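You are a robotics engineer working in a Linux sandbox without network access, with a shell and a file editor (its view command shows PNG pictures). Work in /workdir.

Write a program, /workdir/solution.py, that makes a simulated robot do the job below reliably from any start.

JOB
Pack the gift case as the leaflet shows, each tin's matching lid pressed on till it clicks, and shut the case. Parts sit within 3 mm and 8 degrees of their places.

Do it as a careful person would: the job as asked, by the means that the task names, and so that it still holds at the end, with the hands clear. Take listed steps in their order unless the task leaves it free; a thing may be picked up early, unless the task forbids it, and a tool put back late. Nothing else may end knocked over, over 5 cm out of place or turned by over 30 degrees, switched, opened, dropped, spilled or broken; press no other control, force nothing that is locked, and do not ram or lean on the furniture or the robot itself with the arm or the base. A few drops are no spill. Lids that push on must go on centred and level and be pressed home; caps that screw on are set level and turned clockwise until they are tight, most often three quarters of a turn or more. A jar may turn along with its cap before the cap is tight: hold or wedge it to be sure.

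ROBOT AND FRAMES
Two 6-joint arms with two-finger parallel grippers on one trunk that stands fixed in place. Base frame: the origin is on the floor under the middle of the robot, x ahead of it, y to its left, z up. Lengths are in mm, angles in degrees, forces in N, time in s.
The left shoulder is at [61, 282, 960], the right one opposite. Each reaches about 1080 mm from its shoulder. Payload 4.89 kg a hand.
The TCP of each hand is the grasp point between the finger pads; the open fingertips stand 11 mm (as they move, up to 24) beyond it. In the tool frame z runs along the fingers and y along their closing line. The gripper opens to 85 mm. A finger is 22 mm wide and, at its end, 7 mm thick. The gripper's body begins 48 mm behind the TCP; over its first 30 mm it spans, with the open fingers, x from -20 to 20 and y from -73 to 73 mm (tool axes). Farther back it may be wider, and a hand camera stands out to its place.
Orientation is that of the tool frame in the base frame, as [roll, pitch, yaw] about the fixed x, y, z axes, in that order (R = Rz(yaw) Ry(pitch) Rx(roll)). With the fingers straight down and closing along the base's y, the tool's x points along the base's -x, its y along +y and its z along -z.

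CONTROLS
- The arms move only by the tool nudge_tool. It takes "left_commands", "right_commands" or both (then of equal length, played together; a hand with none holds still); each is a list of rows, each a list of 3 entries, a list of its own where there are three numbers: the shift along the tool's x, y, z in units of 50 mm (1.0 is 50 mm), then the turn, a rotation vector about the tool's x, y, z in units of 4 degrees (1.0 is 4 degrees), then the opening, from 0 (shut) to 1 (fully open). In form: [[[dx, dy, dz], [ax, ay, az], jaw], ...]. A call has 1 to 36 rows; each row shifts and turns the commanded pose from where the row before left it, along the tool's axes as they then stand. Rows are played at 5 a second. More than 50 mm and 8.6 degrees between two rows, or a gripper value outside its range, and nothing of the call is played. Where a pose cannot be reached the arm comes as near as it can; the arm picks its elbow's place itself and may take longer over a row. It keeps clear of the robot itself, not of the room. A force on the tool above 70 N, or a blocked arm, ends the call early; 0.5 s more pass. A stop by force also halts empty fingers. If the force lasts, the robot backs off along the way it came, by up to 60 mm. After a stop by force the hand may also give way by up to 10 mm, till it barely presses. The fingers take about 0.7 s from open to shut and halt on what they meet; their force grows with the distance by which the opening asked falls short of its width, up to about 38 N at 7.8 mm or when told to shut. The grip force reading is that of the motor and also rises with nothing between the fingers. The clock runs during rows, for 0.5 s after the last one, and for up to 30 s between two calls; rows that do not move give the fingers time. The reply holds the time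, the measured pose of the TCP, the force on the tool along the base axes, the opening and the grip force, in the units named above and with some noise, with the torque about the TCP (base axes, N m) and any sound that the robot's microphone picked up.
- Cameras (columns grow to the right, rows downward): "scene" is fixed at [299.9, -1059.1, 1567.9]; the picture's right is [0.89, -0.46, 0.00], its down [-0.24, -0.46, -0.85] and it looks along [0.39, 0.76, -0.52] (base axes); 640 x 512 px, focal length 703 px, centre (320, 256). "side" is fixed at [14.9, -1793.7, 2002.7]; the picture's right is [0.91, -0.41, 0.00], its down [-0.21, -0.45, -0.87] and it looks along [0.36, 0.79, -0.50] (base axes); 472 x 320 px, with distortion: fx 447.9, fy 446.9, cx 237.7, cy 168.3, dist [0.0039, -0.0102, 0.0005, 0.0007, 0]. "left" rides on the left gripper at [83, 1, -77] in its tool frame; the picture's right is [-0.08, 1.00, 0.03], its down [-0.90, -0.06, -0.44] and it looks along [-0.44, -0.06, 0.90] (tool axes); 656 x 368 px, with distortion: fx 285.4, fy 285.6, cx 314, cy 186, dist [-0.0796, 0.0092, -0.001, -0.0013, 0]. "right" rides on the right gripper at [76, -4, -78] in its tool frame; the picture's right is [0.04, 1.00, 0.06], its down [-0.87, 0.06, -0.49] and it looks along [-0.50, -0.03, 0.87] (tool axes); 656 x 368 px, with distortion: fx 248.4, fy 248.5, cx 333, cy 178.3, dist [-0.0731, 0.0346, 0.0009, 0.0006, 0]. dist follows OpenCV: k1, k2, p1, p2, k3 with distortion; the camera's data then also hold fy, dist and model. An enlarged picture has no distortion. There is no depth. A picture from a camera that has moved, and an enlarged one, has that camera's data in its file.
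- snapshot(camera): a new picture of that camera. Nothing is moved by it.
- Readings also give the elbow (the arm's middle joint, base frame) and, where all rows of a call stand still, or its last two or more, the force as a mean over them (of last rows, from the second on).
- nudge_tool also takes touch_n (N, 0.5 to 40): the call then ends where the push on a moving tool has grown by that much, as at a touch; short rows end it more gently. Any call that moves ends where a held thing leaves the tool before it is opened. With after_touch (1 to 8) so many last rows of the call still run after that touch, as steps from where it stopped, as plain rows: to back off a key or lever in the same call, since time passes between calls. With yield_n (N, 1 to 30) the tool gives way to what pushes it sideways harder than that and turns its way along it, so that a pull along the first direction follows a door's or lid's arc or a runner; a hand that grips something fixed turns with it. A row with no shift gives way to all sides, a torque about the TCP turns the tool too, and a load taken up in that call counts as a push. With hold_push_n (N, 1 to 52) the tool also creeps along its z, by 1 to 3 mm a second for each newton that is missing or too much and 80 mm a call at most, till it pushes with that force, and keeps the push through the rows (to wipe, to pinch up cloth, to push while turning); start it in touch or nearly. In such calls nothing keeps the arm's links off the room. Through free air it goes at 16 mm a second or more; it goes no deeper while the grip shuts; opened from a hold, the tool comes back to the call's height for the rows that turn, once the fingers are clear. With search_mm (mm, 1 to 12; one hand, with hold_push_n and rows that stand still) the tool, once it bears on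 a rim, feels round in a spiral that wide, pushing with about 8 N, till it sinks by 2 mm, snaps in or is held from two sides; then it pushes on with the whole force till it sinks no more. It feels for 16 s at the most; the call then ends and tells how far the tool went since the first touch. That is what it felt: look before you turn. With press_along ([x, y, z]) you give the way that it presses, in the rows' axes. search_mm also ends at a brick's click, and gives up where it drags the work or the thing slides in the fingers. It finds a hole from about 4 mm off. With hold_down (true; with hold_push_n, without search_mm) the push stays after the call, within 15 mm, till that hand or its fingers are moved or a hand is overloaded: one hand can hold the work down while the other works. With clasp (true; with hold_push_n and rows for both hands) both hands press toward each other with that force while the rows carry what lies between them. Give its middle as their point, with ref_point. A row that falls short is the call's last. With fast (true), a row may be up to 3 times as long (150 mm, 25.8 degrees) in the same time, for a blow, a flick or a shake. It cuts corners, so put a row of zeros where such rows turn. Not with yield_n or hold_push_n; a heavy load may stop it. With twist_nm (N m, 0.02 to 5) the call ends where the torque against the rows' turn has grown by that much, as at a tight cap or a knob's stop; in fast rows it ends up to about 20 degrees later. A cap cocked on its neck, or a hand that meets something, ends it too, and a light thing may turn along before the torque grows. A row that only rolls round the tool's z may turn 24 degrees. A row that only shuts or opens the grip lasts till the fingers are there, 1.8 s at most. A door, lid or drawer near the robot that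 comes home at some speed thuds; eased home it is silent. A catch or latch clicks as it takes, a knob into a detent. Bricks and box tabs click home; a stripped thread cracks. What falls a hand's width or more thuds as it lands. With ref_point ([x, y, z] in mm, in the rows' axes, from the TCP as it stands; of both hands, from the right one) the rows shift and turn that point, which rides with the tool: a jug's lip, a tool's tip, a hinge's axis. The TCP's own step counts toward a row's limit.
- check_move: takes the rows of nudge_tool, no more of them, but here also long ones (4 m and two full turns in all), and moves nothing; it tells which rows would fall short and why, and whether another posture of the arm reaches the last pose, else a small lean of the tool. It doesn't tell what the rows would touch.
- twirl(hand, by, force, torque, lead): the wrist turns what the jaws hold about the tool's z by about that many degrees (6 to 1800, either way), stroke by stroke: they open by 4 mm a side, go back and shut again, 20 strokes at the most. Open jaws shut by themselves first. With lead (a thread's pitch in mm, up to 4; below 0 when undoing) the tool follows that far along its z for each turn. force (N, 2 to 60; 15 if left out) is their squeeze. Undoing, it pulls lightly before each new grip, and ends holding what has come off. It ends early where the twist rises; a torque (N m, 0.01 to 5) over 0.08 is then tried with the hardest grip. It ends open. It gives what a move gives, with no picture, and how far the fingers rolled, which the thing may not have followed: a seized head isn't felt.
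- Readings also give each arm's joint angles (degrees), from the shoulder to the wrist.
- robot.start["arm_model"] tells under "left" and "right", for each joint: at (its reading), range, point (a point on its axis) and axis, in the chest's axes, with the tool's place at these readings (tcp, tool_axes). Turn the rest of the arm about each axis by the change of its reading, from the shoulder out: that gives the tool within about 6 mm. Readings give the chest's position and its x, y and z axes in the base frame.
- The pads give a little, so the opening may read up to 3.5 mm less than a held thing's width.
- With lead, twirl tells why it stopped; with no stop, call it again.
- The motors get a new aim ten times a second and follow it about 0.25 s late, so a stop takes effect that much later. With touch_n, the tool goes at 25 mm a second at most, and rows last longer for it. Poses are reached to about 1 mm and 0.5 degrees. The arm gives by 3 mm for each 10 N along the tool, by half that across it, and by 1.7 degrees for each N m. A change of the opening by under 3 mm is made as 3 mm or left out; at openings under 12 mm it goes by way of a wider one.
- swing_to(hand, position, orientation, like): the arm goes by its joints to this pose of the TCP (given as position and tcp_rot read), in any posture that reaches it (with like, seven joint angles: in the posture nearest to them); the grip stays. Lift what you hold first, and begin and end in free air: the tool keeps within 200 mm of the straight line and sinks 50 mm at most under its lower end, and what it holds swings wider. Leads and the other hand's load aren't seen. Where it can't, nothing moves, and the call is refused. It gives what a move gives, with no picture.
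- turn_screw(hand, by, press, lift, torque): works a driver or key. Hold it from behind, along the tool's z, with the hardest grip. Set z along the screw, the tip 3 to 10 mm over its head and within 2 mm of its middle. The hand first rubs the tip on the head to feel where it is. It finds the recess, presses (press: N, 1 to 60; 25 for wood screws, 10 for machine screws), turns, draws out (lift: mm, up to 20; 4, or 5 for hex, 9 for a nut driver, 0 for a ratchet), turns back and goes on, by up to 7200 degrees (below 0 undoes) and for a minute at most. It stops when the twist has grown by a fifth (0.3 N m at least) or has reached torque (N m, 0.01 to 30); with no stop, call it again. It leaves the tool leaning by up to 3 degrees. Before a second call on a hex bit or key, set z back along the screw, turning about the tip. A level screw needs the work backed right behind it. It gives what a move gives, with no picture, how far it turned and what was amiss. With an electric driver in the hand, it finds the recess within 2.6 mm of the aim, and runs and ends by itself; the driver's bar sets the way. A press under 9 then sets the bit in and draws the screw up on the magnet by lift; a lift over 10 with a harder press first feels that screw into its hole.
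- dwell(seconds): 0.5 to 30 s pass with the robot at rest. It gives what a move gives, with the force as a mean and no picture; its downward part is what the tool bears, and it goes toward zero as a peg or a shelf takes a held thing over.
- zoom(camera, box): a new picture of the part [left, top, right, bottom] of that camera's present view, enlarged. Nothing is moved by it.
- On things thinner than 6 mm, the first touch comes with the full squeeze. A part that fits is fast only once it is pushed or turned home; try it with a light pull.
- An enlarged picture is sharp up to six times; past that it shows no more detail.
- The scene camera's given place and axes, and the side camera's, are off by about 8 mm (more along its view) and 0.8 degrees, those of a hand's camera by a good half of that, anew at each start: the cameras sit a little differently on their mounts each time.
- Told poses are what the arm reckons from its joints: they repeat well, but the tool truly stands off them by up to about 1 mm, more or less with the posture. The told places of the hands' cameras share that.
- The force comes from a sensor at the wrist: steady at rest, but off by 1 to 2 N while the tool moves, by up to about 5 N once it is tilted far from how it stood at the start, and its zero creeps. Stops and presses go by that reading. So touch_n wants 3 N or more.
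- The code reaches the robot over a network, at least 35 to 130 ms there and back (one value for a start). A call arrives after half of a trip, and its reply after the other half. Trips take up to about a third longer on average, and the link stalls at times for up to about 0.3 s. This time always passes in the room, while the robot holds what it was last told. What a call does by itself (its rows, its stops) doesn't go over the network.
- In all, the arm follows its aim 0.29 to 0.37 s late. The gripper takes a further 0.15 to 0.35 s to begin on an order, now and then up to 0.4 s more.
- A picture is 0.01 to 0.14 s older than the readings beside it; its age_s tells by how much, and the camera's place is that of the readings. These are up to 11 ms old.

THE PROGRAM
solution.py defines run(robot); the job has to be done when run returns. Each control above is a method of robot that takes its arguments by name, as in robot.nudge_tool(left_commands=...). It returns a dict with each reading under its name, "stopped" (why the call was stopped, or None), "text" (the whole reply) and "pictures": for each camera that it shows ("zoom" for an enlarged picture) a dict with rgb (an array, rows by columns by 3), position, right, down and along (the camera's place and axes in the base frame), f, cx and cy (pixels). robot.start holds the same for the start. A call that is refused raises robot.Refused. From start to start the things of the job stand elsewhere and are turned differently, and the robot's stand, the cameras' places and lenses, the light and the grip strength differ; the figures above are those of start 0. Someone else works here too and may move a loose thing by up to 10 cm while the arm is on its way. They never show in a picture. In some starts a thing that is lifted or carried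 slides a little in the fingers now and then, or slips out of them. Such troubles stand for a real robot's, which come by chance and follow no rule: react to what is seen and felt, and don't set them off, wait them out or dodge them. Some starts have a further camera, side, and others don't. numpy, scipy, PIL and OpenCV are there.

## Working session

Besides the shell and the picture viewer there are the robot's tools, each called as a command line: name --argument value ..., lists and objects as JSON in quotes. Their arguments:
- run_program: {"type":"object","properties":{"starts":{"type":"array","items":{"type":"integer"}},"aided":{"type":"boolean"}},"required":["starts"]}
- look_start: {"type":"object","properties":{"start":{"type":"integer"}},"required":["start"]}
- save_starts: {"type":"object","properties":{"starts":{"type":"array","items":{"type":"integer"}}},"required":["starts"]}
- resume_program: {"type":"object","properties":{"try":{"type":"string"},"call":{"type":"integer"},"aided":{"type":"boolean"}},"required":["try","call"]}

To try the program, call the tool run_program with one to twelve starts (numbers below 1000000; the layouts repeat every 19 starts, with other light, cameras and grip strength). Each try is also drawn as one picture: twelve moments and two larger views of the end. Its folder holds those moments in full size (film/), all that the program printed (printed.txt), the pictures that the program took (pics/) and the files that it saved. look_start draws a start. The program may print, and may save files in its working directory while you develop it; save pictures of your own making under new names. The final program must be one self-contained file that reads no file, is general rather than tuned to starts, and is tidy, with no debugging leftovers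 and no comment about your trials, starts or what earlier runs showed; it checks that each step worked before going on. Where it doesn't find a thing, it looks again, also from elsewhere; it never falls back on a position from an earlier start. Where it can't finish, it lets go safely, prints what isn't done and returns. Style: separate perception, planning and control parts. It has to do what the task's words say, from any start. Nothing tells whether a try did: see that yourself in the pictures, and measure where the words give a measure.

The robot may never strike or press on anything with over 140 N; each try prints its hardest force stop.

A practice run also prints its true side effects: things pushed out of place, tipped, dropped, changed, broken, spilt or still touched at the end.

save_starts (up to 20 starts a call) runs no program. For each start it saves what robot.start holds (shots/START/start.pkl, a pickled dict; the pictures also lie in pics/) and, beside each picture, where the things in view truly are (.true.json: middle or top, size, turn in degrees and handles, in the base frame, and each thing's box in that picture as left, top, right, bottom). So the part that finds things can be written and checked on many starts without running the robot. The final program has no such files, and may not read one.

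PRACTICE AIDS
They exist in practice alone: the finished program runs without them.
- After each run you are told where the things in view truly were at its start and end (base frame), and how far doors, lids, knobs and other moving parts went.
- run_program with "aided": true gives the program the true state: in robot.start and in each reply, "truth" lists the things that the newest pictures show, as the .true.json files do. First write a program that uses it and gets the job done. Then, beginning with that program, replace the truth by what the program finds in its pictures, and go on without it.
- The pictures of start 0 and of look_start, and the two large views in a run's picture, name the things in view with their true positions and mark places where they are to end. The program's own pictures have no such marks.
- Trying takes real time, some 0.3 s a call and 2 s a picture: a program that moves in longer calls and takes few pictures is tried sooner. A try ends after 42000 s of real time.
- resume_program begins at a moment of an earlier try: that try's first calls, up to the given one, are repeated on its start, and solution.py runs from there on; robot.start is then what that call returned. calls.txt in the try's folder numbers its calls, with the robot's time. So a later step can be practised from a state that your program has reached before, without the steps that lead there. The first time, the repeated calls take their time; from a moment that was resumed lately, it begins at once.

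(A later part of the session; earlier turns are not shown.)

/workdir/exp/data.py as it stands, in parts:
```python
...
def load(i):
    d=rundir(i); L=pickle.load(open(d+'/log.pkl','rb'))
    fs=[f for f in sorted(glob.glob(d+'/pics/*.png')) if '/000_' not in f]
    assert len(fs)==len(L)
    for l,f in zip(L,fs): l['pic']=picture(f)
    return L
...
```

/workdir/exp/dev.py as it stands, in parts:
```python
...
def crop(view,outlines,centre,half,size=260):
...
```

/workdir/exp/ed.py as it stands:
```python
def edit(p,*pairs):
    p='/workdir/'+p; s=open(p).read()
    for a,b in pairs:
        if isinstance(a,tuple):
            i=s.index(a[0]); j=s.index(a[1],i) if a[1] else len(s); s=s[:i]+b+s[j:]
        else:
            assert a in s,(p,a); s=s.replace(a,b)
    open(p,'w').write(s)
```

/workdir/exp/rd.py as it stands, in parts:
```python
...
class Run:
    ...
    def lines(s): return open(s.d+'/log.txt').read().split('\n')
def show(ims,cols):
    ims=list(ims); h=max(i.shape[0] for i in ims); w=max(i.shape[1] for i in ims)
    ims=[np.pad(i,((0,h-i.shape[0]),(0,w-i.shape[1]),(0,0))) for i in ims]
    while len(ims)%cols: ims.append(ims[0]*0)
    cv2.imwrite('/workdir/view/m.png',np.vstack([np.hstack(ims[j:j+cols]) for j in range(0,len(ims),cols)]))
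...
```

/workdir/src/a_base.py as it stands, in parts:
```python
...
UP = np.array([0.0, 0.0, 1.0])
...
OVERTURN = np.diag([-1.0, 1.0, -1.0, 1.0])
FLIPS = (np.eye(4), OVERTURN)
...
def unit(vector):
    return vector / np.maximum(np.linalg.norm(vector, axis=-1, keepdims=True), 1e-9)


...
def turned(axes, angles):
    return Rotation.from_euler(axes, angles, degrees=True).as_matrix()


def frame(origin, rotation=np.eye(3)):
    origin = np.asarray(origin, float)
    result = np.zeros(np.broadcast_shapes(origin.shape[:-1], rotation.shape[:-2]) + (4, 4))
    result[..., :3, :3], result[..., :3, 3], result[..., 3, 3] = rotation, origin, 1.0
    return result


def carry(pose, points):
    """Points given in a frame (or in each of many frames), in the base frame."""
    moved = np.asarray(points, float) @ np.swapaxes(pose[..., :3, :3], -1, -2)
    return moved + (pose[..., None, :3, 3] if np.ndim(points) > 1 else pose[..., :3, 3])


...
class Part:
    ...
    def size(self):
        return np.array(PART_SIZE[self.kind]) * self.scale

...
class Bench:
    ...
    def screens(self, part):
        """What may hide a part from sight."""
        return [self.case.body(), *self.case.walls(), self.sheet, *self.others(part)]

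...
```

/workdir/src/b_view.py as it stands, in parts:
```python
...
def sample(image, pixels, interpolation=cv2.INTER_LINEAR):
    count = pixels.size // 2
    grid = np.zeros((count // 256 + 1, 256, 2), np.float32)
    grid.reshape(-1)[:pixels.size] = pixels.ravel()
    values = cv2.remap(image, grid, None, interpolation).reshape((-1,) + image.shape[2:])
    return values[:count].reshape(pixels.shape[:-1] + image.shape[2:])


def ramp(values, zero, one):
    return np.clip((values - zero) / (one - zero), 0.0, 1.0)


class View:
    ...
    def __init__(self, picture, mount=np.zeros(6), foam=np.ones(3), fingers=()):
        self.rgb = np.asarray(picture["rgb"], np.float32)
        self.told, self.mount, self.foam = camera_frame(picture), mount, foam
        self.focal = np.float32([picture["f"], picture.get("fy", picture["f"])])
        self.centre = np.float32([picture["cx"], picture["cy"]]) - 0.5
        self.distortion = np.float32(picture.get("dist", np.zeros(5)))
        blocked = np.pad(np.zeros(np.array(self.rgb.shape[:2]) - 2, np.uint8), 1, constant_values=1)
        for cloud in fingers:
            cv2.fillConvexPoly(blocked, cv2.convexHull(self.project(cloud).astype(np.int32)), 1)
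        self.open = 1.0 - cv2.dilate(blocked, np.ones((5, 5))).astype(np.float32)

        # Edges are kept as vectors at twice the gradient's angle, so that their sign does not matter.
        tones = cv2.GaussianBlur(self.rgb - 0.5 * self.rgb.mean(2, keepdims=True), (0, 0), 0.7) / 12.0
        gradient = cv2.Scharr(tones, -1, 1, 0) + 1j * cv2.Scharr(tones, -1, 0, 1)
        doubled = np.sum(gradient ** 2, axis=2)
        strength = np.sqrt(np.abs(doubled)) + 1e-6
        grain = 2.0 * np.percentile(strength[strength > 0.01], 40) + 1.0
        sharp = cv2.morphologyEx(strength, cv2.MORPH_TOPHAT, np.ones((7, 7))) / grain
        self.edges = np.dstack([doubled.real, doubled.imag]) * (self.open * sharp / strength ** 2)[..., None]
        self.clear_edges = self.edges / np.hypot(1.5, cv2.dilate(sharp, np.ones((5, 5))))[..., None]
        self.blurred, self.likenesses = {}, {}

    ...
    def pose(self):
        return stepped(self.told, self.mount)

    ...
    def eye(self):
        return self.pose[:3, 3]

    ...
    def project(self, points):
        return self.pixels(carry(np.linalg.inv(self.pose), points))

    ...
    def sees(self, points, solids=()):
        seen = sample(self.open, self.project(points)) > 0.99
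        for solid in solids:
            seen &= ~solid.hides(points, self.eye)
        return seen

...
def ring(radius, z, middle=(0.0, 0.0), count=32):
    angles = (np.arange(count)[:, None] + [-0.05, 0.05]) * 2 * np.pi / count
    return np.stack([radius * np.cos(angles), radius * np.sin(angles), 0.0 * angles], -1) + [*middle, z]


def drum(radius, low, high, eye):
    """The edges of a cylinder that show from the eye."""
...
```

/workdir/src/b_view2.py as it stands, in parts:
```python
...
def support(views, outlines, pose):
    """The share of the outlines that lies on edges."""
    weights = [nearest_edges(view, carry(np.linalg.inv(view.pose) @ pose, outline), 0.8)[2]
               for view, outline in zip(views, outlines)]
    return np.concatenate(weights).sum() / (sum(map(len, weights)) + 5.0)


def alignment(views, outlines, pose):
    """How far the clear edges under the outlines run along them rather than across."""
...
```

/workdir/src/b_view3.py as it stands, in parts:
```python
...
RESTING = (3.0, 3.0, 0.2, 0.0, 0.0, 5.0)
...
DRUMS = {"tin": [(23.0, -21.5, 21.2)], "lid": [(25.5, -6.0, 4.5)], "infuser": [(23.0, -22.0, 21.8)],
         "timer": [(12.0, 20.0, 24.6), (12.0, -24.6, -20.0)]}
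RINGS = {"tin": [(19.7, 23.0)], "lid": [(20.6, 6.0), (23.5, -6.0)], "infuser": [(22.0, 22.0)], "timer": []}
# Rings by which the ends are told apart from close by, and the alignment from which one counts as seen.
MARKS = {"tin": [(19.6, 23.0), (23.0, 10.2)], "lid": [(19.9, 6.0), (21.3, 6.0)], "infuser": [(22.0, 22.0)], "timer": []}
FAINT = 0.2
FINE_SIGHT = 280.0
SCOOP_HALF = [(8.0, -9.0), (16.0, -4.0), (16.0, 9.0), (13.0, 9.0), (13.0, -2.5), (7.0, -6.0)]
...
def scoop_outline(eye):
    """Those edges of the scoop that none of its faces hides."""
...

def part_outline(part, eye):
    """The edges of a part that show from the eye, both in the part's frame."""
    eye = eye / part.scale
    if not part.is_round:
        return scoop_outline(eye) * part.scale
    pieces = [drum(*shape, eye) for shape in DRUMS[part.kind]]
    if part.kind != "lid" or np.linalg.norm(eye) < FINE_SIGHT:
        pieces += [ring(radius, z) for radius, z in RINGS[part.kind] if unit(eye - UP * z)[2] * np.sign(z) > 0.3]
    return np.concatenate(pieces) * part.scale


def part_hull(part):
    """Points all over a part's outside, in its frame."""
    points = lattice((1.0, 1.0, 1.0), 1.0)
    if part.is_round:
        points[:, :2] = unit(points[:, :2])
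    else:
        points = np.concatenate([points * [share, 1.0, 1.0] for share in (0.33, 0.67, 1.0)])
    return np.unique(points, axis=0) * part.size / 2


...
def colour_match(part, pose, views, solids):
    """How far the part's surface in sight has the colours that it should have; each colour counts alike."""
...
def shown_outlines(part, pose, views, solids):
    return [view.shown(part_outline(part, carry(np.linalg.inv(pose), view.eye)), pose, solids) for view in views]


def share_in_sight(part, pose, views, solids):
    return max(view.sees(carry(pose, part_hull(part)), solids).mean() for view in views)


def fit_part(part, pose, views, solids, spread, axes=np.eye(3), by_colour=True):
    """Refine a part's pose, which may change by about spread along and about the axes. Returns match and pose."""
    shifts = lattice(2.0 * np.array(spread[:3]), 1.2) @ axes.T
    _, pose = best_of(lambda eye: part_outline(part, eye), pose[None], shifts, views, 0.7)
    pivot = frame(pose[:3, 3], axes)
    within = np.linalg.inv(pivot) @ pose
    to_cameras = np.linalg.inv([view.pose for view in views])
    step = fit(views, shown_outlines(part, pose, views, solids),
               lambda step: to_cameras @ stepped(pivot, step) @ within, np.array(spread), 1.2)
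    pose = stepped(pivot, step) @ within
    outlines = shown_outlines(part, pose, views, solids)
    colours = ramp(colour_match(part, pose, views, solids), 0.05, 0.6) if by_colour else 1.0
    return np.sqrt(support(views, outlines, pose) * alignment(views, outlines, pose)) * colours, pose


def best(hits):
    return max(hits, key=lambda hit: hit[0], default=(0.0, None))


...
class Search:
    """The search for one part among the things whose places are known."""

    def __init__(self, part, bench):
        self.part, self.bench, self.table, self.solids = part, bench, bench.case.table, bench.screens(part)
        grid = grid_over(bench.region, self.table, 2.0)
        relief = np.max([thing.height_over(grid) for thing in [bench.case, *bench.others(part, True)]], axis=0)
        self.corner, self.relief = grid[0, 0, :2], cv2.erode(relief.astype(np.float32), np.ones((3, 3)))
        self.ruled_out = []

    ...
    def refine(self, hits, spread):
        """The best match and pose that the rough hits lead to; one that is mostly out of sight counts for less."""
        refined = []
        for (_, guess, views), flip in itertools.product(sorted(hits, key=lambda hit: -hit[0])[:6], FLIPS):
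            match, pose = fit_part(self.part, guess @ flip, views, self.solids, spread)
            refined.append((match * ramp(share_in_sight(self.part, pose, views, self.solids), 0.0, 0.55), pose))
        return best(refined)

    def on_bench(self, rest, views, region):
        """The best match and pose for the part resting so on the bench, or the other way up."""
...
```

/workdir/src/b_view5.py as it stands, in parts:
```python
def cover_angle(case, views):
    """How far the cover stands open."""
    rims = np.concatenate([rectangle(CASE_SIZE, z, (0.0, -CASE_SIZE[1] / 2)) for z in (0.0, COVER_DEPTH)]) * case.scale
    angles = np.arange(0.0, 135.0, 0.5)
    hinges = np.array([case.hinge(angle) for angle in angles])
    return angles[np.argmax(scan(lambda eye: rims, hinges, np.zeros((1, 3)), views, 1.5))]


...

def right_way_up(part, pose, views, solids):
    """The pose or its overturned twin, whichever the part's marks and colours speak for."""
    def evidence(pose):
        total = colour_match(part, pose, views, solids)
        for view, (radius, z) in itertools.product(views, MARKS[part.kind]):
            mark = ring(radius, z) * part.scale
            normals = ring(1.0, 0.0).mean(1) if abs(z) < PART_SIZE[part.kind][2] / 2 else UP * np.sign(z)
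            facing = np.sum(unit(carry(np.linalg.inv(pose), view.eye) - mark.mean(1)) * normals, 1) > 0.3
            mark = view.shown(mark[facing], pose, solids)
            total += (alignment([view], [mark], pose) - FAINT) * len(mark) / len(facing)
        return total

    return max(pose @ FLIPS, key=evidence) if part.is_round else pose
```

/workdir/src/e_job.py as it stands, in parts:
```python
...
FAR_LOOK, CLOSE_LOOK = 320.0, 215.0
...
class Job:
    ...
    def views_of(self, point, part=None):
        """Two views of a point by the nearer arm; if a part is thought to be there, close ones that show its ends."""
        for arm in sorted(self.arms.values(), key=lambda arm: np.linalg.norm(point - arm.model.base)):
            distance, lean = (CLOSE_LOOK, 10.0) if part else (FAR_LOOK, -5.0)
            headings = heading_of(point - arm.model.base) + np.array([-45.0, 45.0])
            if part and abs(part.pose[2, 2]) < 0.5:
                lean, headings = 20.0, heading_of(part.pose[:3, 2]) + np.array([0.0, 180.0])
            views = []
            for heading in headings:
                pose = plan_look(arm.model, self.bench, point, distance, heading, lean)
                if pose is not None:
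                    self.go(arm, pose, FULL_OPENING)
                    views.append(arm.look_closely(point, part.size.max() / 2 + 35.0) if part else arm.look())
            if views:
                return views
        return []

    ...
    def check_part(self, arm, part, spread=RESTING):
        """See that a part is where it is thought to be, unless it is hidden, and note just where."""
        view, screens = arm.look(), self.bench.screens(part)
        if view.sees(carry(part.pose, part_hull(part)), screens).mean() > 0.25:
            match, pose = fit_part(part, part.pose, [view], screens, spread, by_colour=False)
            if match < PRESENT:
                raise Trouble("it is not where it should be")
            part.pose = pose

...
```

View /workdir/view/m.png

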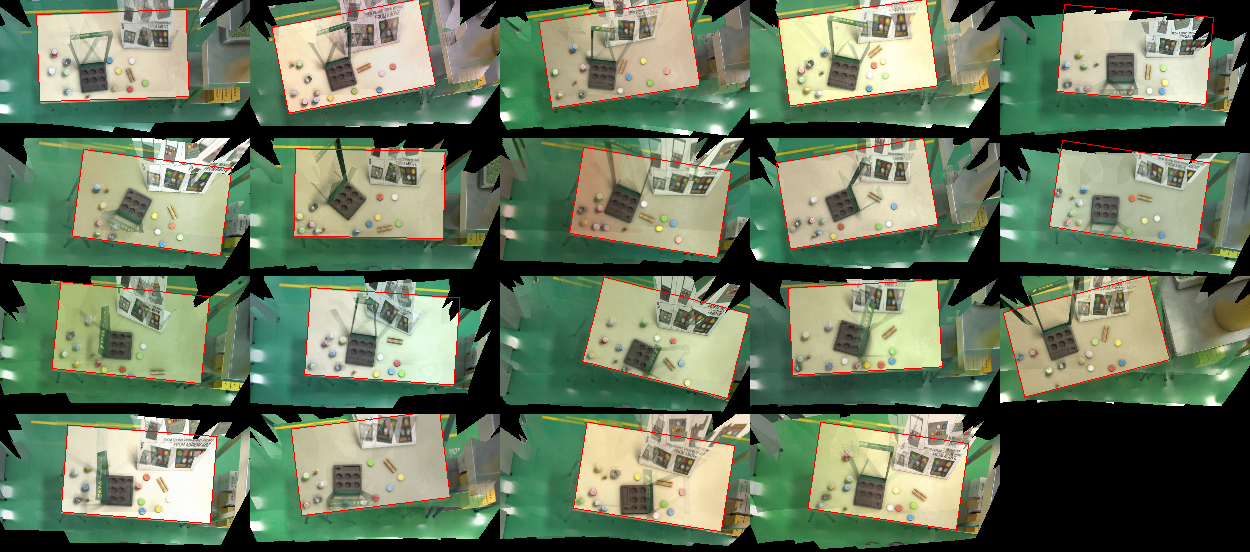

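```bash
cd /workdir/exp && export OMP_NUM_THREADS=1 OPENBLAS_NUM_THREADS=1 && cat > zd.py <<'E'
"""index of zoomed pairs with truth: (run, pic, part name, true centre, true tilt)"""
from rd import *
import os,re
NAMES={'tin':'gift tin','lid':'gift tin lid','infuser':'tea infuser','timer':'sand timer','scoop':'bamboo scoop'}
def index(pats):
    out=[]
    for d in sorted(sum((glob.glob('/workdir/runs/'+p) for p in pats),[])):
        r=Run(os.path.basename(d)); who={}
        for l in r.lines():
            m=re.match(r'\d+/(\d+) on_things (\w+ \w+)',l)
            if m: who.setdefault(int(m[1]),m[2])
        E=[pickle.loads(e) for e in r.ev]
        for n,name in who.items():
            a,b=E[n-2],E[n-1]
            if not(a['box'] and b['box'] and b['truth']): continue
            g=[p for p in b['bench']['parts'] if p['colour']+' '+p['kind']==name][0]['pose']
            t=min([t for t in b['truth'] if t['name']==NAMES[name.split()[1]]],key=lambda t:np.linalg.norm(t['centre']-g[:3,3]),default=None)
            ok=t and np.linalg.norm(t['centre']-g[:3,3])<25
            out.append((os.path.basename(d),n,name,np.array(t['centre']) if ok else None,t['tilt'] if ok else None))
    return out
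if __name__=='__main__':
    I=index(sys.argv[1:]); pickle.dump(I,open('zoom.pkl','wb'))
    from collections import defaultdict
    D=defaultdict(list)
    for d,n,name,c,t in I: D[name,t if t is None else int(round(t/10)*10)].append('%s:%d'%(d[-2:],n))
    for k,v in sorted(D.items(),key=str): print(k,len(v),*v[:6])
E
python zd.py '018_*'; python - <<'E'
from zd import *
print([t for t in pickle.loads(Run('018_start22').ev[17])['truth'] if 'infuser' in t['name']])
E
```

```text
('green tin', None) 2 23:233 23:235
('steel infuser', 0) 7 20:52 21:197 22:12 23:18 24:131 24:151
('steel infuser', 180) 1 22:36
('steel infuser', 90) 4 21:60 22:18 23:24 24:62
('steel infuser', None) 17 21:48 21:50 22:24 22:26 22:38 22:46
('white lid', 0) 14 20:102 20:112 20:150 20:180 20:205 20:230
('white lid', 180) 18 22:96 22:132 22:141 23:116 23:140 23:149
('white lid', None) 52 20:152 20:162 20:164 20:182 20:192 20:194
('white tin', 0) 3 20:12 21:12 24:12
('white tin', 180) 1 20:36
('white tin', 90) 3 20:18 21:18 24:20
('white tin', None) 21 20:20 20:30 20:118 20:120 20:130 20:138
('wooden timer', 0) 2 22:52 23:58
('wooden timer', 90) 14 22:189 22:205 22:211 22:227 22:245 22:275
('wooden timer', None) 39 22:54 22:68 22:70 22:193 22:195 22:209
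('yellow lid', 0) 10 20:40 20:313 20:323 20:333 20:343 20:363
('yellow lid', 180) 7 20:46 21:42 21:111 21:121 21:131 21:142
('yellow lid', None) 2 20:345 20:353
('yellow tin', 0) 1 22:111
('yellow tin', None) 2 21:148 21:150
[{'name': 'tea infuser', 'centre': [892.0, 361.0, 757.0], 'size': [47.0, 47.0, 45.0], 'yaw': 3.0, 'tilt': 91, 'foot_top_z': [728.0, 786.0]}]
```

```bash
cd /workdir/exp && export OMP_NUM_THREADS=1 OPENBLAS_NUM_THREADS=1 && cat > t22.py <<'E'
"""refit zoomed pairs: t22.py 22:12 ..."""
from zd import *
I={'%s:%d'%(d[-2:],n):(d,n,name,c,t) for d,n,name,c,t in pickle.load(open('zoom.pkl','rb'))}; RUNS={}
def pair(k):
    d,n,name,c,t=I[k]; r=RUNS.get(d) or RUNS.setdefault(d,Run(d)); e=r.get(n); vs=[r.get(n-1)['view'],e['view']]; p=e['P'][name]; p.guess,p.pose=p.pose,None
    return p,e['bench'],vs,c,t
if __name__=='__main__':
    ims=[]
    for k in sys.argv[1:]:
        p,b,vs,c,t=pair(k); S=Search(p,b); m,pose=S.on_bench(turned('y',90.*(45<t<135)),vs,c[:2,None]+[-8,8]); o=shown_outlines(p,pose,vs,S.solids)
        print(k,p,t,'m %.2f sup %.2f al %.2f col %.2f'%(m,support(vs,o,pose),alignment(vs,o,pose),colour_match(p,pose,vs,S.solids)),(pose[:3,3]-c).round(1))
        for j,v in enumerate(vs):
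            ims.append(crop(v,[carry(pose,o[j])[::2]] if j else [],c,42,230)); cv2.putText(ims[-1],'%s %d'%(k,t),(2,12),0,.45,(0,0,255),1)
    show(ims,6)
E
python t22.py 22:12 23:18 24:131 22:36 21:60 22:18 23:24 24:62 22:52 22:189 22:205 22:227
```

```text
22:12 steel infuser 0 m 0.65 sup 0.69 al 0.61 col 0.83 [ 0.  0. -0.]
23:18 steel infuser 0 m 0.64 sup 0.74 al 0.55 col 0.64 [ 0.8 -0.6  0.4]
24:131 steel infuser 0 m 0.60 sup 0.69 al 0.52 col 0.79 [0.6 0.  0.7]
22:36 steel infuser 180 m 0.48 sup 0.51 al 0.53 col 0.55 [-0.2  0.5 -0.4]
21:60 steel infuser 90 m 0.56 sup 0.60 al 0.52 col 0.96 [-0.5 -0.9  1.7]
22:18 steel infuser 91 m 0.56 sup 0.57 al 0.55 col 0.75 [ 0.3  0.3 -0.6]
23:24 steel infuser 90 m 0.28 sup 0.64 al 0.49 col 0.33 [ 1.1 -0.4 -0.9]
24:62 steel infuser 90 m 0.58 sup 0.60 al 0.55 col 0.94 [-0.6  1.2 -0.6]
22:52 wooden timer 0 m 0.54 sup 0.73 al 0.59 col 0.50 [-0.5  0.5 -0.1]
22:189 wooden timer 90 m 0.62 sup 0.69 al 0.55 col 0.78 [0.1 0.2 0.2]
22:205 wooden timer 90 m 0.61 sup 0.68 al 0.55 col 0.78 [0.8 0.3 0.1]
22:227 wooden timer 90 m 0.03 sup 0.29 al 0.27 col 0.11 [-8.8 -7.7  0.3]
```

View /workdir/view/m.png

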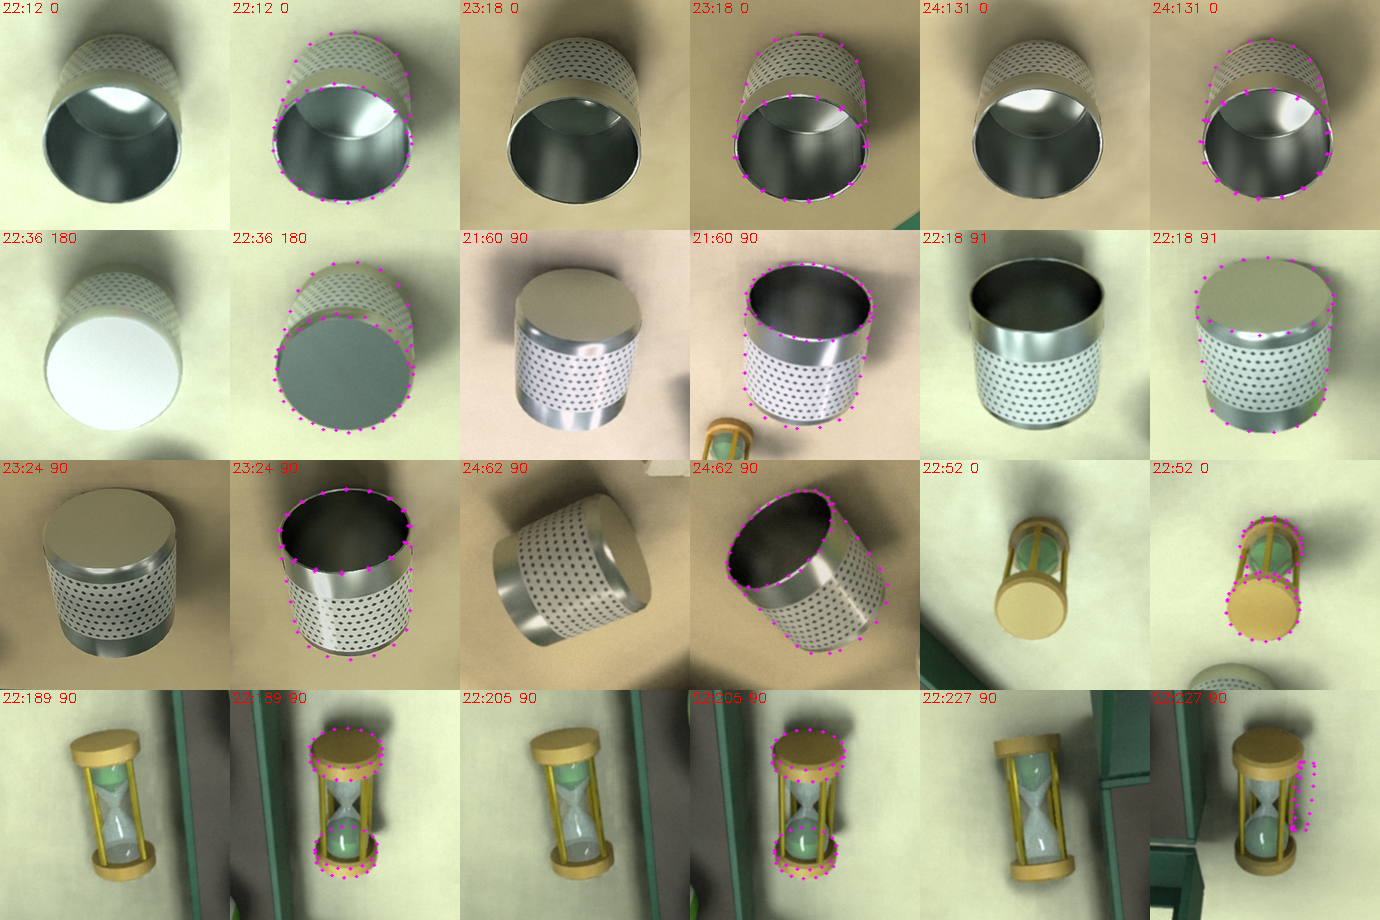

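```bash
cd /workdir/exp && export OMP_NUM_THREADS=1 OPENBLAS_NUM_THREADS=1 && python t22.py 20:12 21:12 20:36 20:18 21:18 24:20 20:102 22:96 23:158 21:36 21:131 24:56
```

```text
20:12 white tin 0 m 0.62 sup 0.70 al 0.55 col 0.97 [0.  0.5 0.9]
21:12 white tin 0 m 0.56 sup 0.62 al 0.52 col 0.59 [ 0.2 -0.6  1.8]
20:36 white tin 180 m 0.63 sup 0.72 al 0.55 col 0.61 [ 0.1 -0.1  0.7]
20:18 white tin 90 m 0.53 sup 0.60 al 0.47 col 0.97 [0.7 0.  0.7]
21:18 white tin 90 m 0.52 sup 0.58 al 0.47 col 0.74 [-0.1  0.6  2. ]
24:20 white tin 90 m 0.41 sup 0.50 al 0.34 col 0.61 [-1.8 -0.9 -0.6]
20:102 white lid 0 m 0.77 sup 0.87 al 0.69 col 0.84 [ 0.9 -0.8  0.1]
22:96 white lid 180 m 0.76 sup 0.86 al 0.67 col 0.98 [ 0.6  0.4 -0.1]
23:158 white lid 180 m 0.74 sup 0.86 al 0.63 col 0.87 [ 1.1  0.2 -0.6]
21:36 yellow lid 0 m 0.56 sup 0.68 al 0.69 col 0.50 [ 0.2 -0.9  1.6]
21:131 yellow lid 180 m 0.51 sup 0.66 al 0.52 col 0.53 [1.3 0.4 1.2]
24:56 yellow lid 180 m 0.79 sup 0.87 al 0.71 col 0.79 [ 0.7  1.1 -0.6]
```

View /workdir/view/m.png

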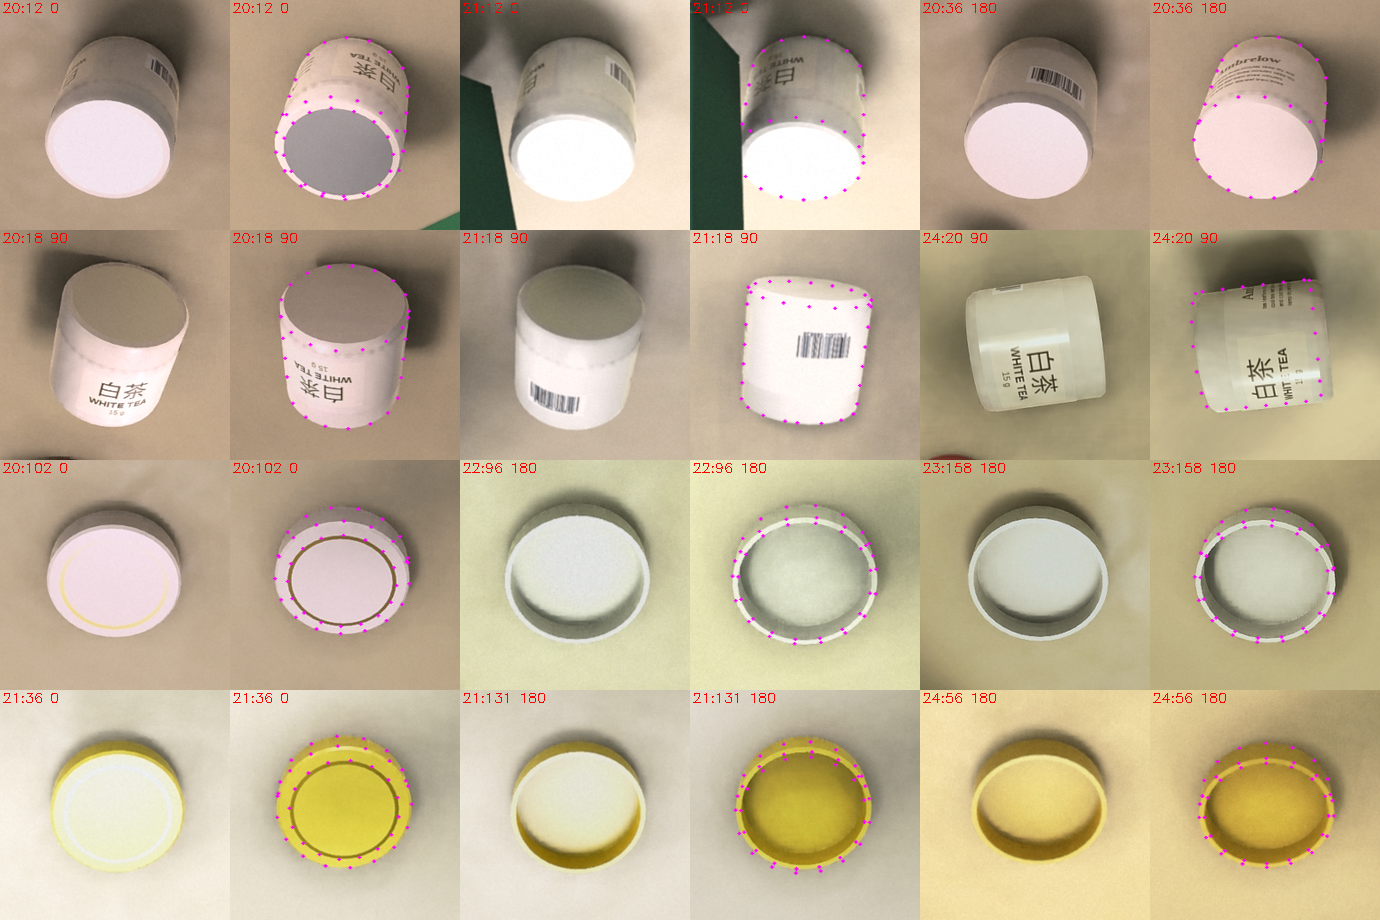

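```bash
cd /workdir/exp && export OMP_NUM_THREADS=1 OPENBLAS_NUM_THREADS=1 && python - <<'E'
from ed import edit
edit('src/b_view5.py',(('def right_way_up(',None),'''def neck_pattern(part, pose, views, solids):
    """The share of the upper wall that shows a fine pattern. Print and holes are only on the wall below it."""
    around = ring(1.0, 0.0, count=120)[:, 0]
    points = carry(pose, around * part.size[0] / 2 + UP * np.arange(*NECK)[:, None, None] * part.scale)
    patterned, total = 1.0, 25.0
    for view in views:
        facing = np.sum(unit(view.eye - points) * (around @ pose[:3, :3].T), -1) > 0.25
        shown = (view.sees(points, solids) & facing).all(0)[1:]
        tones = sample(cv2.blur(view.rgb, (2, 2)), view.project(points))
        specks = np.abs(np.diff(np.diff(tones, axis=0), axis=1)).max(-1)[:, shown] > 14.0
        patterned, total = patterned + specks.sum(), total + specks.size
    return patterned / total


def right_way_up(part, pose, views, solids):
    """The pose or its overturned twin, whichever close views speak for."""
    def evidence(pose):
        if part.kind == "timer":
            return colour_match(part, pose, views, solids)
        if part.kind != "lid":
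            return -neck_pattern(part, pose, views, solids)
        rings = [GOLD_RING if carry(np.linalg.inv(pose), view.eye)[2] > 0.0 else INNER_RIM for view in views]
        return alignment(views, [view.shown(marks * part.scale, pose, solids) for view, marks in zip(views, rings)], pose)

    return max(pose @ FLIPS, key=evidence) if part.is_round else pose
'''),
('def cover_angle(','''NECK = (12.0, 19.5)
GOLD_RING, INNER_RIM = np.concatenate([ring(19.9, 6.0), ring(21.3, 6.0)]), ring(23.4, -6.0, count=64)


def cover_angle('''))
edit('src/b_view3.py',(('# Rings by which','FINE_SIGHT ='),''))
E
cat > t23.py <<'E'
from t22 import *
for k,(d,n,name,c,t) in sorted(I.items(),key=lambda o:(o[1][2],o[1][4] or 0)):
    if c is None or (k[:2]=='23' and n>175) or (k[:2]=='20' and n>160) or (k[:2]=='22' and n>215): continue
    p,b,vs,c,t=pair(k); S=Search(p,b)
    m,pose=S.on_bench(turned('y',90.*(45<t<135)),vs,c[:2,None]+[-8,8])
    if pose is None: m,pose=fit_part(p,frame(c),vs,S.solids,RESTING)
    if pose[2,2]<-.5: pose=pose@OVERTURN
    if p.kind=='lid': ev=[alignment(vs,[v.shown(r*p.scale,q,S.solids) for v in vs],q) for r,q in zip((GOLD_RING,INNER_RIM),pose@FLIPS)]
    else: ev=[(colour_match if p.kind=='timer' else neck_pattern)(p,q,vs,S.solids) for q in pose@FLIPS]
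    print(k,name[:1]+name[-6:],t,'%.2f'%m,np.round(ev,3).tolist(),end=' | ')
E
python t23.py
```

```text
20:52 snfuser 0 0.65 [0.002, 0.239] | 21:197 snfuser 0 0.60 [0.003, 0.232] | 22:12 snfuser 0 0.65 [0.002, 0.076] | 23:18 snfuser 0 0.64 [0.002, 0.315] | 24:131 snfuser 0 0.60 [0.002, 0.255] | 24:151 snfuser 0 0.60 [0.002, 0.263] | 24:165 snfuser 0 0.50 [0.002, 0.04] | 21:60 snfuser 90 0.56 [0.005, 0.524] | 23:24 snfuser 90 0.28 [0.002, 0.486] | 24:62 snfuser 90 0.58 [0.002, 0.378] | 22:18 snfuser 91 0.56 [0.002, 0.466] | 22:36 snfuser 180 0.48 [0.222, 0.003] | 20:102 wte lid 0 0.77 [0.623, 0.234] | 20:112 wte lid 0 0.76 [0.47, 0.072] | 20:150 wte lid 0 0.69 [0.685, 0.214] | 21:91 wte lid 0 0.61 [0.469, 0.202] | 22:90 wte lid 0 0.65 [0.279, 0.06] | 22:150 wte lid 0 0.64 [0.27, 0.071] | 23:110 wte lid 0 0.64 [0.229, 0.06] | 22:96 wte lid 180 0.76 [0.16, 0.646] | 22:132 wte lid 180 0.76 [0.143, 0.659] | 22:141 wte lid 180 0.74 [0.16, 0.657] | 23:116 wte lid 180 0.79 [0.176, 0.67] | 23:140 wte lid 180 0.76 [0.172, 0.642] | 23:149 wte lid 180 0.75 [0.204, 0.63] | 23:158 wte lid 180 0.74 [0.257, 0.619] | 23:170 wte lid 180 0.49 [0.182, 0.557] | 20:12 wte tin 0 0.62 [0.002, 0.018] | 21:12 wte tin 0 0.56 [0.002, 0.007] | 24:12 wte tin 0 0.55 [0.002, 0.002] | 20:18 wte tin 90 0.53 [0.002, 0.032] | 21:18 wte tin 90 0.52 [0.04, 0.002] | 24:20 wte tin 90 0.41 [0.051, 0.001] | 20:36 wte tin 180 0.63 [0.015, 0.002] | 22:52 w timer 0 0.54 [0.505, 0.265] | 23:58 w timer 0 0.47 [0.441, 0.133] | 22:189 w timer 90 0.62 [0.78, 0.169] | 22:205 w timer 90 0.61 [0.777, 0.167] | 22:211 w timer 90 0.58 [0.72, 0.17] | 20:40 yow lid 0 0.76 [0.584, 0.331] | 21:36 yow lid 0 0.56 [0.625, 0.381] | 21:165 yow lid 0 0.58 [0.479, 0.229] | 24:50 yow lid 0 0.74 [0.593, 0.281] | 24:100 yow lid 0 0.67 [0.609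, 0.276] | 20:46 yow lid 180 0.70 [0.193, 0.643] | 21:42 yow lid 180 0.51 [0.208, 0.504] | 21:111 yow lid 180 0.55 [0.22, 0.625] | 21:121 yow lid 180 0.53 [0.203, 0.496] | 21:131 yow lid 180 0.51 [0.201, 0.543] | 21:142 yow lid 180 0.40 [0.128, 0.478] | 24:56 yow lid 180 0.79 [0.19, 0.697] | 22:111 yow tin 0 0.72 [0.002, 0.021] | 
```

```bash
cd /workdir/exp && export OMP_NUM_THREADS=1 OPENBLAS_NUM_THREADS=1 && python - <<'E'
from ed import edit
edit('src/b_view.py',('        grain = 2.0','        self.grain = 2.0'),('(7, 7))) / grain','(7, 7))) / self.grain'))
E
cat > t24.py <<'E'
from t22 import *
for k in '20:12 21:12 24:12 20:18 21:18 24:20 20:36 22:111 22:12 24:165'.split():
    p,b,vs,c,t=pair(k); S=Search(p,b); m,pose=S.on_bench(turned('y',90.*(45<t<135)),vs,c[:2,None]+[-8,8])
    if pose is None: m,pose=fit_part(p,frame(c),vs,S.solids,RESTING)
    if pose[2,2]<-.5: pose=pose@OVERTURN
    s=''
    for q in pose@FLIPS:
        around = ring(1.0, 0.0, count=120)[:, 0]; points = carry(q, around * p.size[0] / 2 + UP * np.arange(11,19.5,1.2)[:, None, None] * p.scale)
        for view in vs:
            facing = np.sum(unit(view.eye - points) * (around @ q[:3, :3].T), -1) > 0.25
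            shown = (view.sees(points, S.solids) & facing).all(0)[1:]
            tones = sample(cv2.blur(view.rgb.mean(2), (2, 2)), view.project(points))
            d = np.abs(np.diff(np.diff(tones, axis=0), axis=1))[:, shown]
            s+=' %s'%((np.percentile(d,[50,90,99])/view.grain).round(1) if d.size else '-')
        s+=' |'
    print(k,t,'%.1f'%vs[0].grain,s)
E
python t24.py
```

```text
20:12 0 4.1  [0.3 0.9 1.4] [0.5 1.4 2.6] | [0.3 1.1 3. ] [0.5 1.4 4.8] |
21:12 0 4.4  [0.4 1.  1.7] [0.4 1.1 1.8] | [0.4 1.2 4.8] [0.4 1.  1.8] |
24:12 0 5.2  [0.4 1.  1.5] [0.4 1.1 1.7] | [0.4 0.9 1.9] [0.4 1.  2.3] |
20:18 90 4.2  [0.3 1.  1.7] [0.2 0.6 1. ] | [0.3 0.7 5. ] [0.4 1.5 6.4] |
21:18 90 4.7  [0.4 1.6 9.1] [0.2 0.7 4.9] | [0.3 1.  1.8] [0.2 0.6 0.9] |
24:20 90 3.5  [ 0.3  1.  13.6] [ 0.3  3.1 10.9] | [0.2 0.5 1. ] [0.3 0.6 1.9] |
20:36 180 4.0  [0.4 1.3 5.8] [0.5 1.8 4.4] | [0.3 0.8 1.2] [0.3 0.8 1.2] |
22:111 0 5.4  [0.3 0.7 1. ] [0.4 0.9 1.5] | [0.2 0.6 1.2] [0.3 1.8 5. ] |
22:12 0 4.3  [0.2 0.7 1.1] [0.3 0.7 1.7] | [1.  3.2 4.2] [1.3 3.6 4.6] |
24:165 0 5.4  [0.3 0.7 1. ] [0.3 0.7 1.1] | - - |
```

```bash
cd /workdir/exp && export OMP_NUM_THREADS=1 OPENBLAS_NUM_THREADS=1 && python - <<'E'
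from ed import edit
edit('src/b_view5.py',(('def neck_pattern(',None),'''def neck_pattern(part, pose, views, solids):
    """The share of the neck that shows a fine pattern. Print and holes are only on the wall below it."""
    around = ring(1.0, 0.0, count=120)[:, 0]
    points = carry(pose, around * part.size[0] / 2 + UP * NECK[:, None, None] * part.scale)
    patterned, total = 2.0, 200.0
    for view in views:
        facing = np.sum(unit(view.eye - points) * (around @ pose[:3, :3].T), -1) > 0.25
        shown = (view.sees(points, solids) & facing).all(0)[1:]
        tones = sample(cv2.blur(view.rgb.mean(2), (2, 2)), view.project(points))
        specks = np.abs(np.diff(np.diff(tones, axis=0), axis=1))[:, shown] > 2.2 * view.grain
        patterned, total = patterned + specks.sum(), total + specks.size
    return patterned / total


def right_way_up(part, pose, views, solids):
    """The pose or its overturned twin, whichever the rings, colours and patterns in close views speak for."""
    def evidence(pose):
        total = 0.0
        for view in views if part.kind != "infuser" else []:
            for marks in end_rings(part, carry(np.linalg.inv(pose), view.eye)):
                marks = view.shown(marks, pose, solids)
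                total += (alignment([view], [marks], pose) - FAINT) * len(marks) / 50.0
        if part.colour not in ("white", "steel"):
            total += colour_match(part, pose, views, solids)
        if part.kind in ("tin", "infuser"):
            total -= 0.3 * np.log(neck_pattern(part, pose, views, solids))
        return total

    return max(pose @ FLIPS, key=evidence) if part.is_round else pose
'''),
(('NECK = ','def cover_angle('),'''NECK = np.arange(11.0, 19.5, 1.2)
FAINT = 0.15


'''),(', by_colour=False',''))
edit('src/e_job.py',(', by_colour=False',''),('else (FAR_LOOK, -5.0)','else (FAR_LOOK, -5.0)'),('(CLOSE_LOOK, 10.0)','(CLOSE_LOOK, 20.0)'),
('lean, headings = 20.0, heading_of','headings = heading_of'))
edit('src/b_view3.py',('[(20.6, 6.0), (23.5, -6.0)]','[(19.9, 6.0), (21.3, 6.0), (23.4, -6.0)]'),
(('def part_outline(','def part_hull('),'''def end_rings(part, eye):
    """The rings on the end of a round part that faces the eye."""
    return [ring(radius, z) * part.scale for radius, z in RINGS[part.kind] if unit(eye - UP * z)[2] * np.sign(z) > 0.3]


def part_outline(part, eye):
    """The edges of a part that show from the eye, both in the part's frame."""
    if not part.is_round:
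        return scoop_outline(eye / part.scale) * part.scale
    pieces = [drum(*shape, eye / part.scale) * part.scale for shape in DRUMS[part.kind]]
    return np.concatenate(pieces + end_rings(part, eye) * bool(part.kind != "lid" or np.linalg.norm(eye) < FINE_SIGHT))


'''),(', by_colour=True',''),
(('    colours = ramp(','\n\ndef best('),'''    return np.sqrt(support(views, outlines, pose) * alignment(views, outlines, pose)), pose
'''),
('''            refined.append((match * ramp(share_in_sight(self.part, pose, views, self.solids), 0.0, 0.55), pose))
''','''            match *= ramp(colour_match(self.part, pose, views, self.solids), 0.05, 0.6) ** self.colour_weight
            refined.append((match * ramp(share_in_sight(self.part, pose, views, self.solids), 0.0, 0.55), pose))
'''),
('''    def __init__(self, part, bench):
        self.part, self.bench, self.table, self.solids = part, bench, bench.case.table, bench.screens(part)
''','''    def __init__(self, part, bench, colour_weight=1.0):
        self.part, self.bench, self.colour_weight = part, bench, colour_weight
        self.table, self.solids = bench.case.table, bench.screens(part)
'''))
E
python - <<'E'
from t22 import *
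from collections import defaultdict
D=defaultdict(list)
for k,(d,n,name,c,t) in I.items():
    ms=[float(l.split()[4]) for l in open('/workdir/runs/%s/log.txt'%d) if re.match(r'\d+/%d on_'%n,l)][:3]
    D[name,c is not None].append((round(max(ms),2),k+'t'*(ms[2]==max(ms))))
for k,v in sorted(D.items()): print(k,len(v),*['%.2f %s'%x for x in sorted(v,reverse=not k[1])[:5]],sep=', ')
E
./lg 018_start20 "slipped" 60 | cut -c1-95 | sed -n '1,44p'
```

```text
('green tin', False), 2, 0.19 23:235t, 0.15 23:233t
('steel infuser', False), 17, 0.27 23:52, 0.26 22:24t, 0.23 22:48t, 0.23 22:38t, 0.22 23:54t
('steel infuser', True), 12, 0.28 23:24, 0.48 22:36, 0.52 24:165t, 0.56 21:60, 0.56 22:18
('white lid', False), 52, 0.52 23:249t, 0.48 23:301t, 0.46 23:331t, 0.45 20:282t, 0.43 23:225t
('white lid', True), 32, 0.29 23:467t, 0.31 23:437t, 0.37 23:351t, 0.39 23:203t, 0.43 23:268t
('white tin', False), 21, 0.46 23:188, 0.34 20:130t, 0.32 23:178t, 0.30 24:44t, 0.29 23:176t
('white tin', True), 7, 0.41 24:20, 0.52 21:18, 0.53 20:18, 0.55 24:12, 0.56 21:12
('wooden timer', False), 39, 0.22 22:263t, 0.21 22:195t, 0.20 22:429t, 0.20 22:217t, 0.19 22:257t
('wooden timer', True), 16, 0.40 22:399, 0.40 22:441, 0.41 22:417, 0.42 22:311, 0.42 22:353
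('yellow lid', False), 2, 0.20 20:353t, 0.00 20:345t
('yellow lid', True), 17, 0.44 20:313, 0.44 20:323, 0.44 20:333, 0.44 20:363, 0.46 20:343
('yellow tin', False), 2, 0.24 21:148t, 0.12 21:150t
('yellow tin', True), 1, 0.72 22:111
306/98 TROUBLE it slipped out of the fingers
306/98 WITHDRAW
307/98 FIND white lid
312/100 on_bench white lid 0.65 [ 808.9 -135.6 742.3] [0. 0. 1.]
312/100 on_bench white lid 0.27 [984.9 133.8 760.9] [-0.5 0.9 0. ]
312/100 on_things white lid 0.48 [782.5 157.7 777.7] [-0.2 -0.6 0.8]
316/102 on_bench white lid 0.77 [ 808.9 -135.8 742.1] [0. 0. 1.]
316/102 on_bench white lid 0.25 [ 807.4 -145.1 761. ] [-0.5 -0.9 -0. ]
316/102 on_things white lid 0.00 False False
316/102 TRUE white lid [-0.9 0.8 -0.1] 0 thought 0
316/102 REVIEW
322/104 case 0.52 [ 0. -0.3 0.1] -0.03
322/104 seen review white tin 0.45 [ 0.2 -1. 0. ] [ 0. 0. -0.]
322/104 seen review blue tin 0.56 [0.1 0.1 0. ] [ 0. 0. -0.]
322/104 seen review yellow tin 0.52 [ 1.2 -1.2 0.1] [ 0. 0. -0.]
322/104 seen review red tin 0.50 [-0.1 0.2 -0. ] [ 0. 0. -0.]
322/104 seen review green tin 0.54 [0.9 0.3 0. ] [ 0. 0. -0.]
322/104 TAKE white lid left [ 808.9 -135.8 742.1] [120.1 -5. 0. ] way [ 0. 0. 60.6] to [783.5 1
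325/105 seen check_part white lid 0.74 [-1.2 0.9 0. ] [ 0. 0. -0.]
328/106 seen check_part white lid 0.74 [-0.1 -0.1 0. ] [ 0. 0. -0.]
331/107 hold white lid 0.74 [ 0.2 -0. -0.1] [ 0. -0.1 0. ]
331/107 case 0.71 [-0.3 0.1 0.1] -0.06
336/108 seen check_part white lid 0.71 [-0.2 -0.2 -0.1] [0. 0. 0.2]
345/108 TROUBLE it does not click home
345/108 WITHDRAW
345/108 FIND white lid
350/110 on_bench white lid 0.24 [1142.7 158.1 742.6] [ 0. 0. -1.]
350/110 on_bench white lid 0.33 [987.4 114.9 761.1] [-1. -0.2 -0. ]
350/110 on_things white lid 0.71 [781.6 161. 784.8] [ 0. -0. 1.]
354/112 on_bench white lid 0.00 False False
354/112 on_bench white lid 0.00 False False
354/112 on_things white lid 0.79 [781.7 161.1 783.2] [ 0. -0. 1.]
354/112 TRUE white lid [-0.7 0.9 -1.2] 0 thought 0
354/112 REVIEW
358/114 case 0.49 [0.7 0. 0.1] 0.00
358/114 case 0.49 [0.8 0. 0.1] -0.01
358/114 seen review white tin 0.23 [ 1.5 -1.8 0. ] [0. 0. 0.1]
358/114 FIND white tin
362/116 on_bench white tin 0.28 [966.3 123.1 758.8] [ 0. 0. -1.]
362/116 on_bench white tin 0.37 [977. 123.9 758.8] [0. 1. 0.]
362/116 on_things white tin 0.32 [777.5 160.6 803.4] [ 0.3 0.2 -0.9]
365/118 on_bench white tin 0.10 [993. 113. 758.8] [ 0. 0. -1.]
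365/118 on_bench white tin 0.26 [986.3 112.5 758.8] [0.8 0.6 0. ]
365/118 on_things white tin 0.00 False False
```

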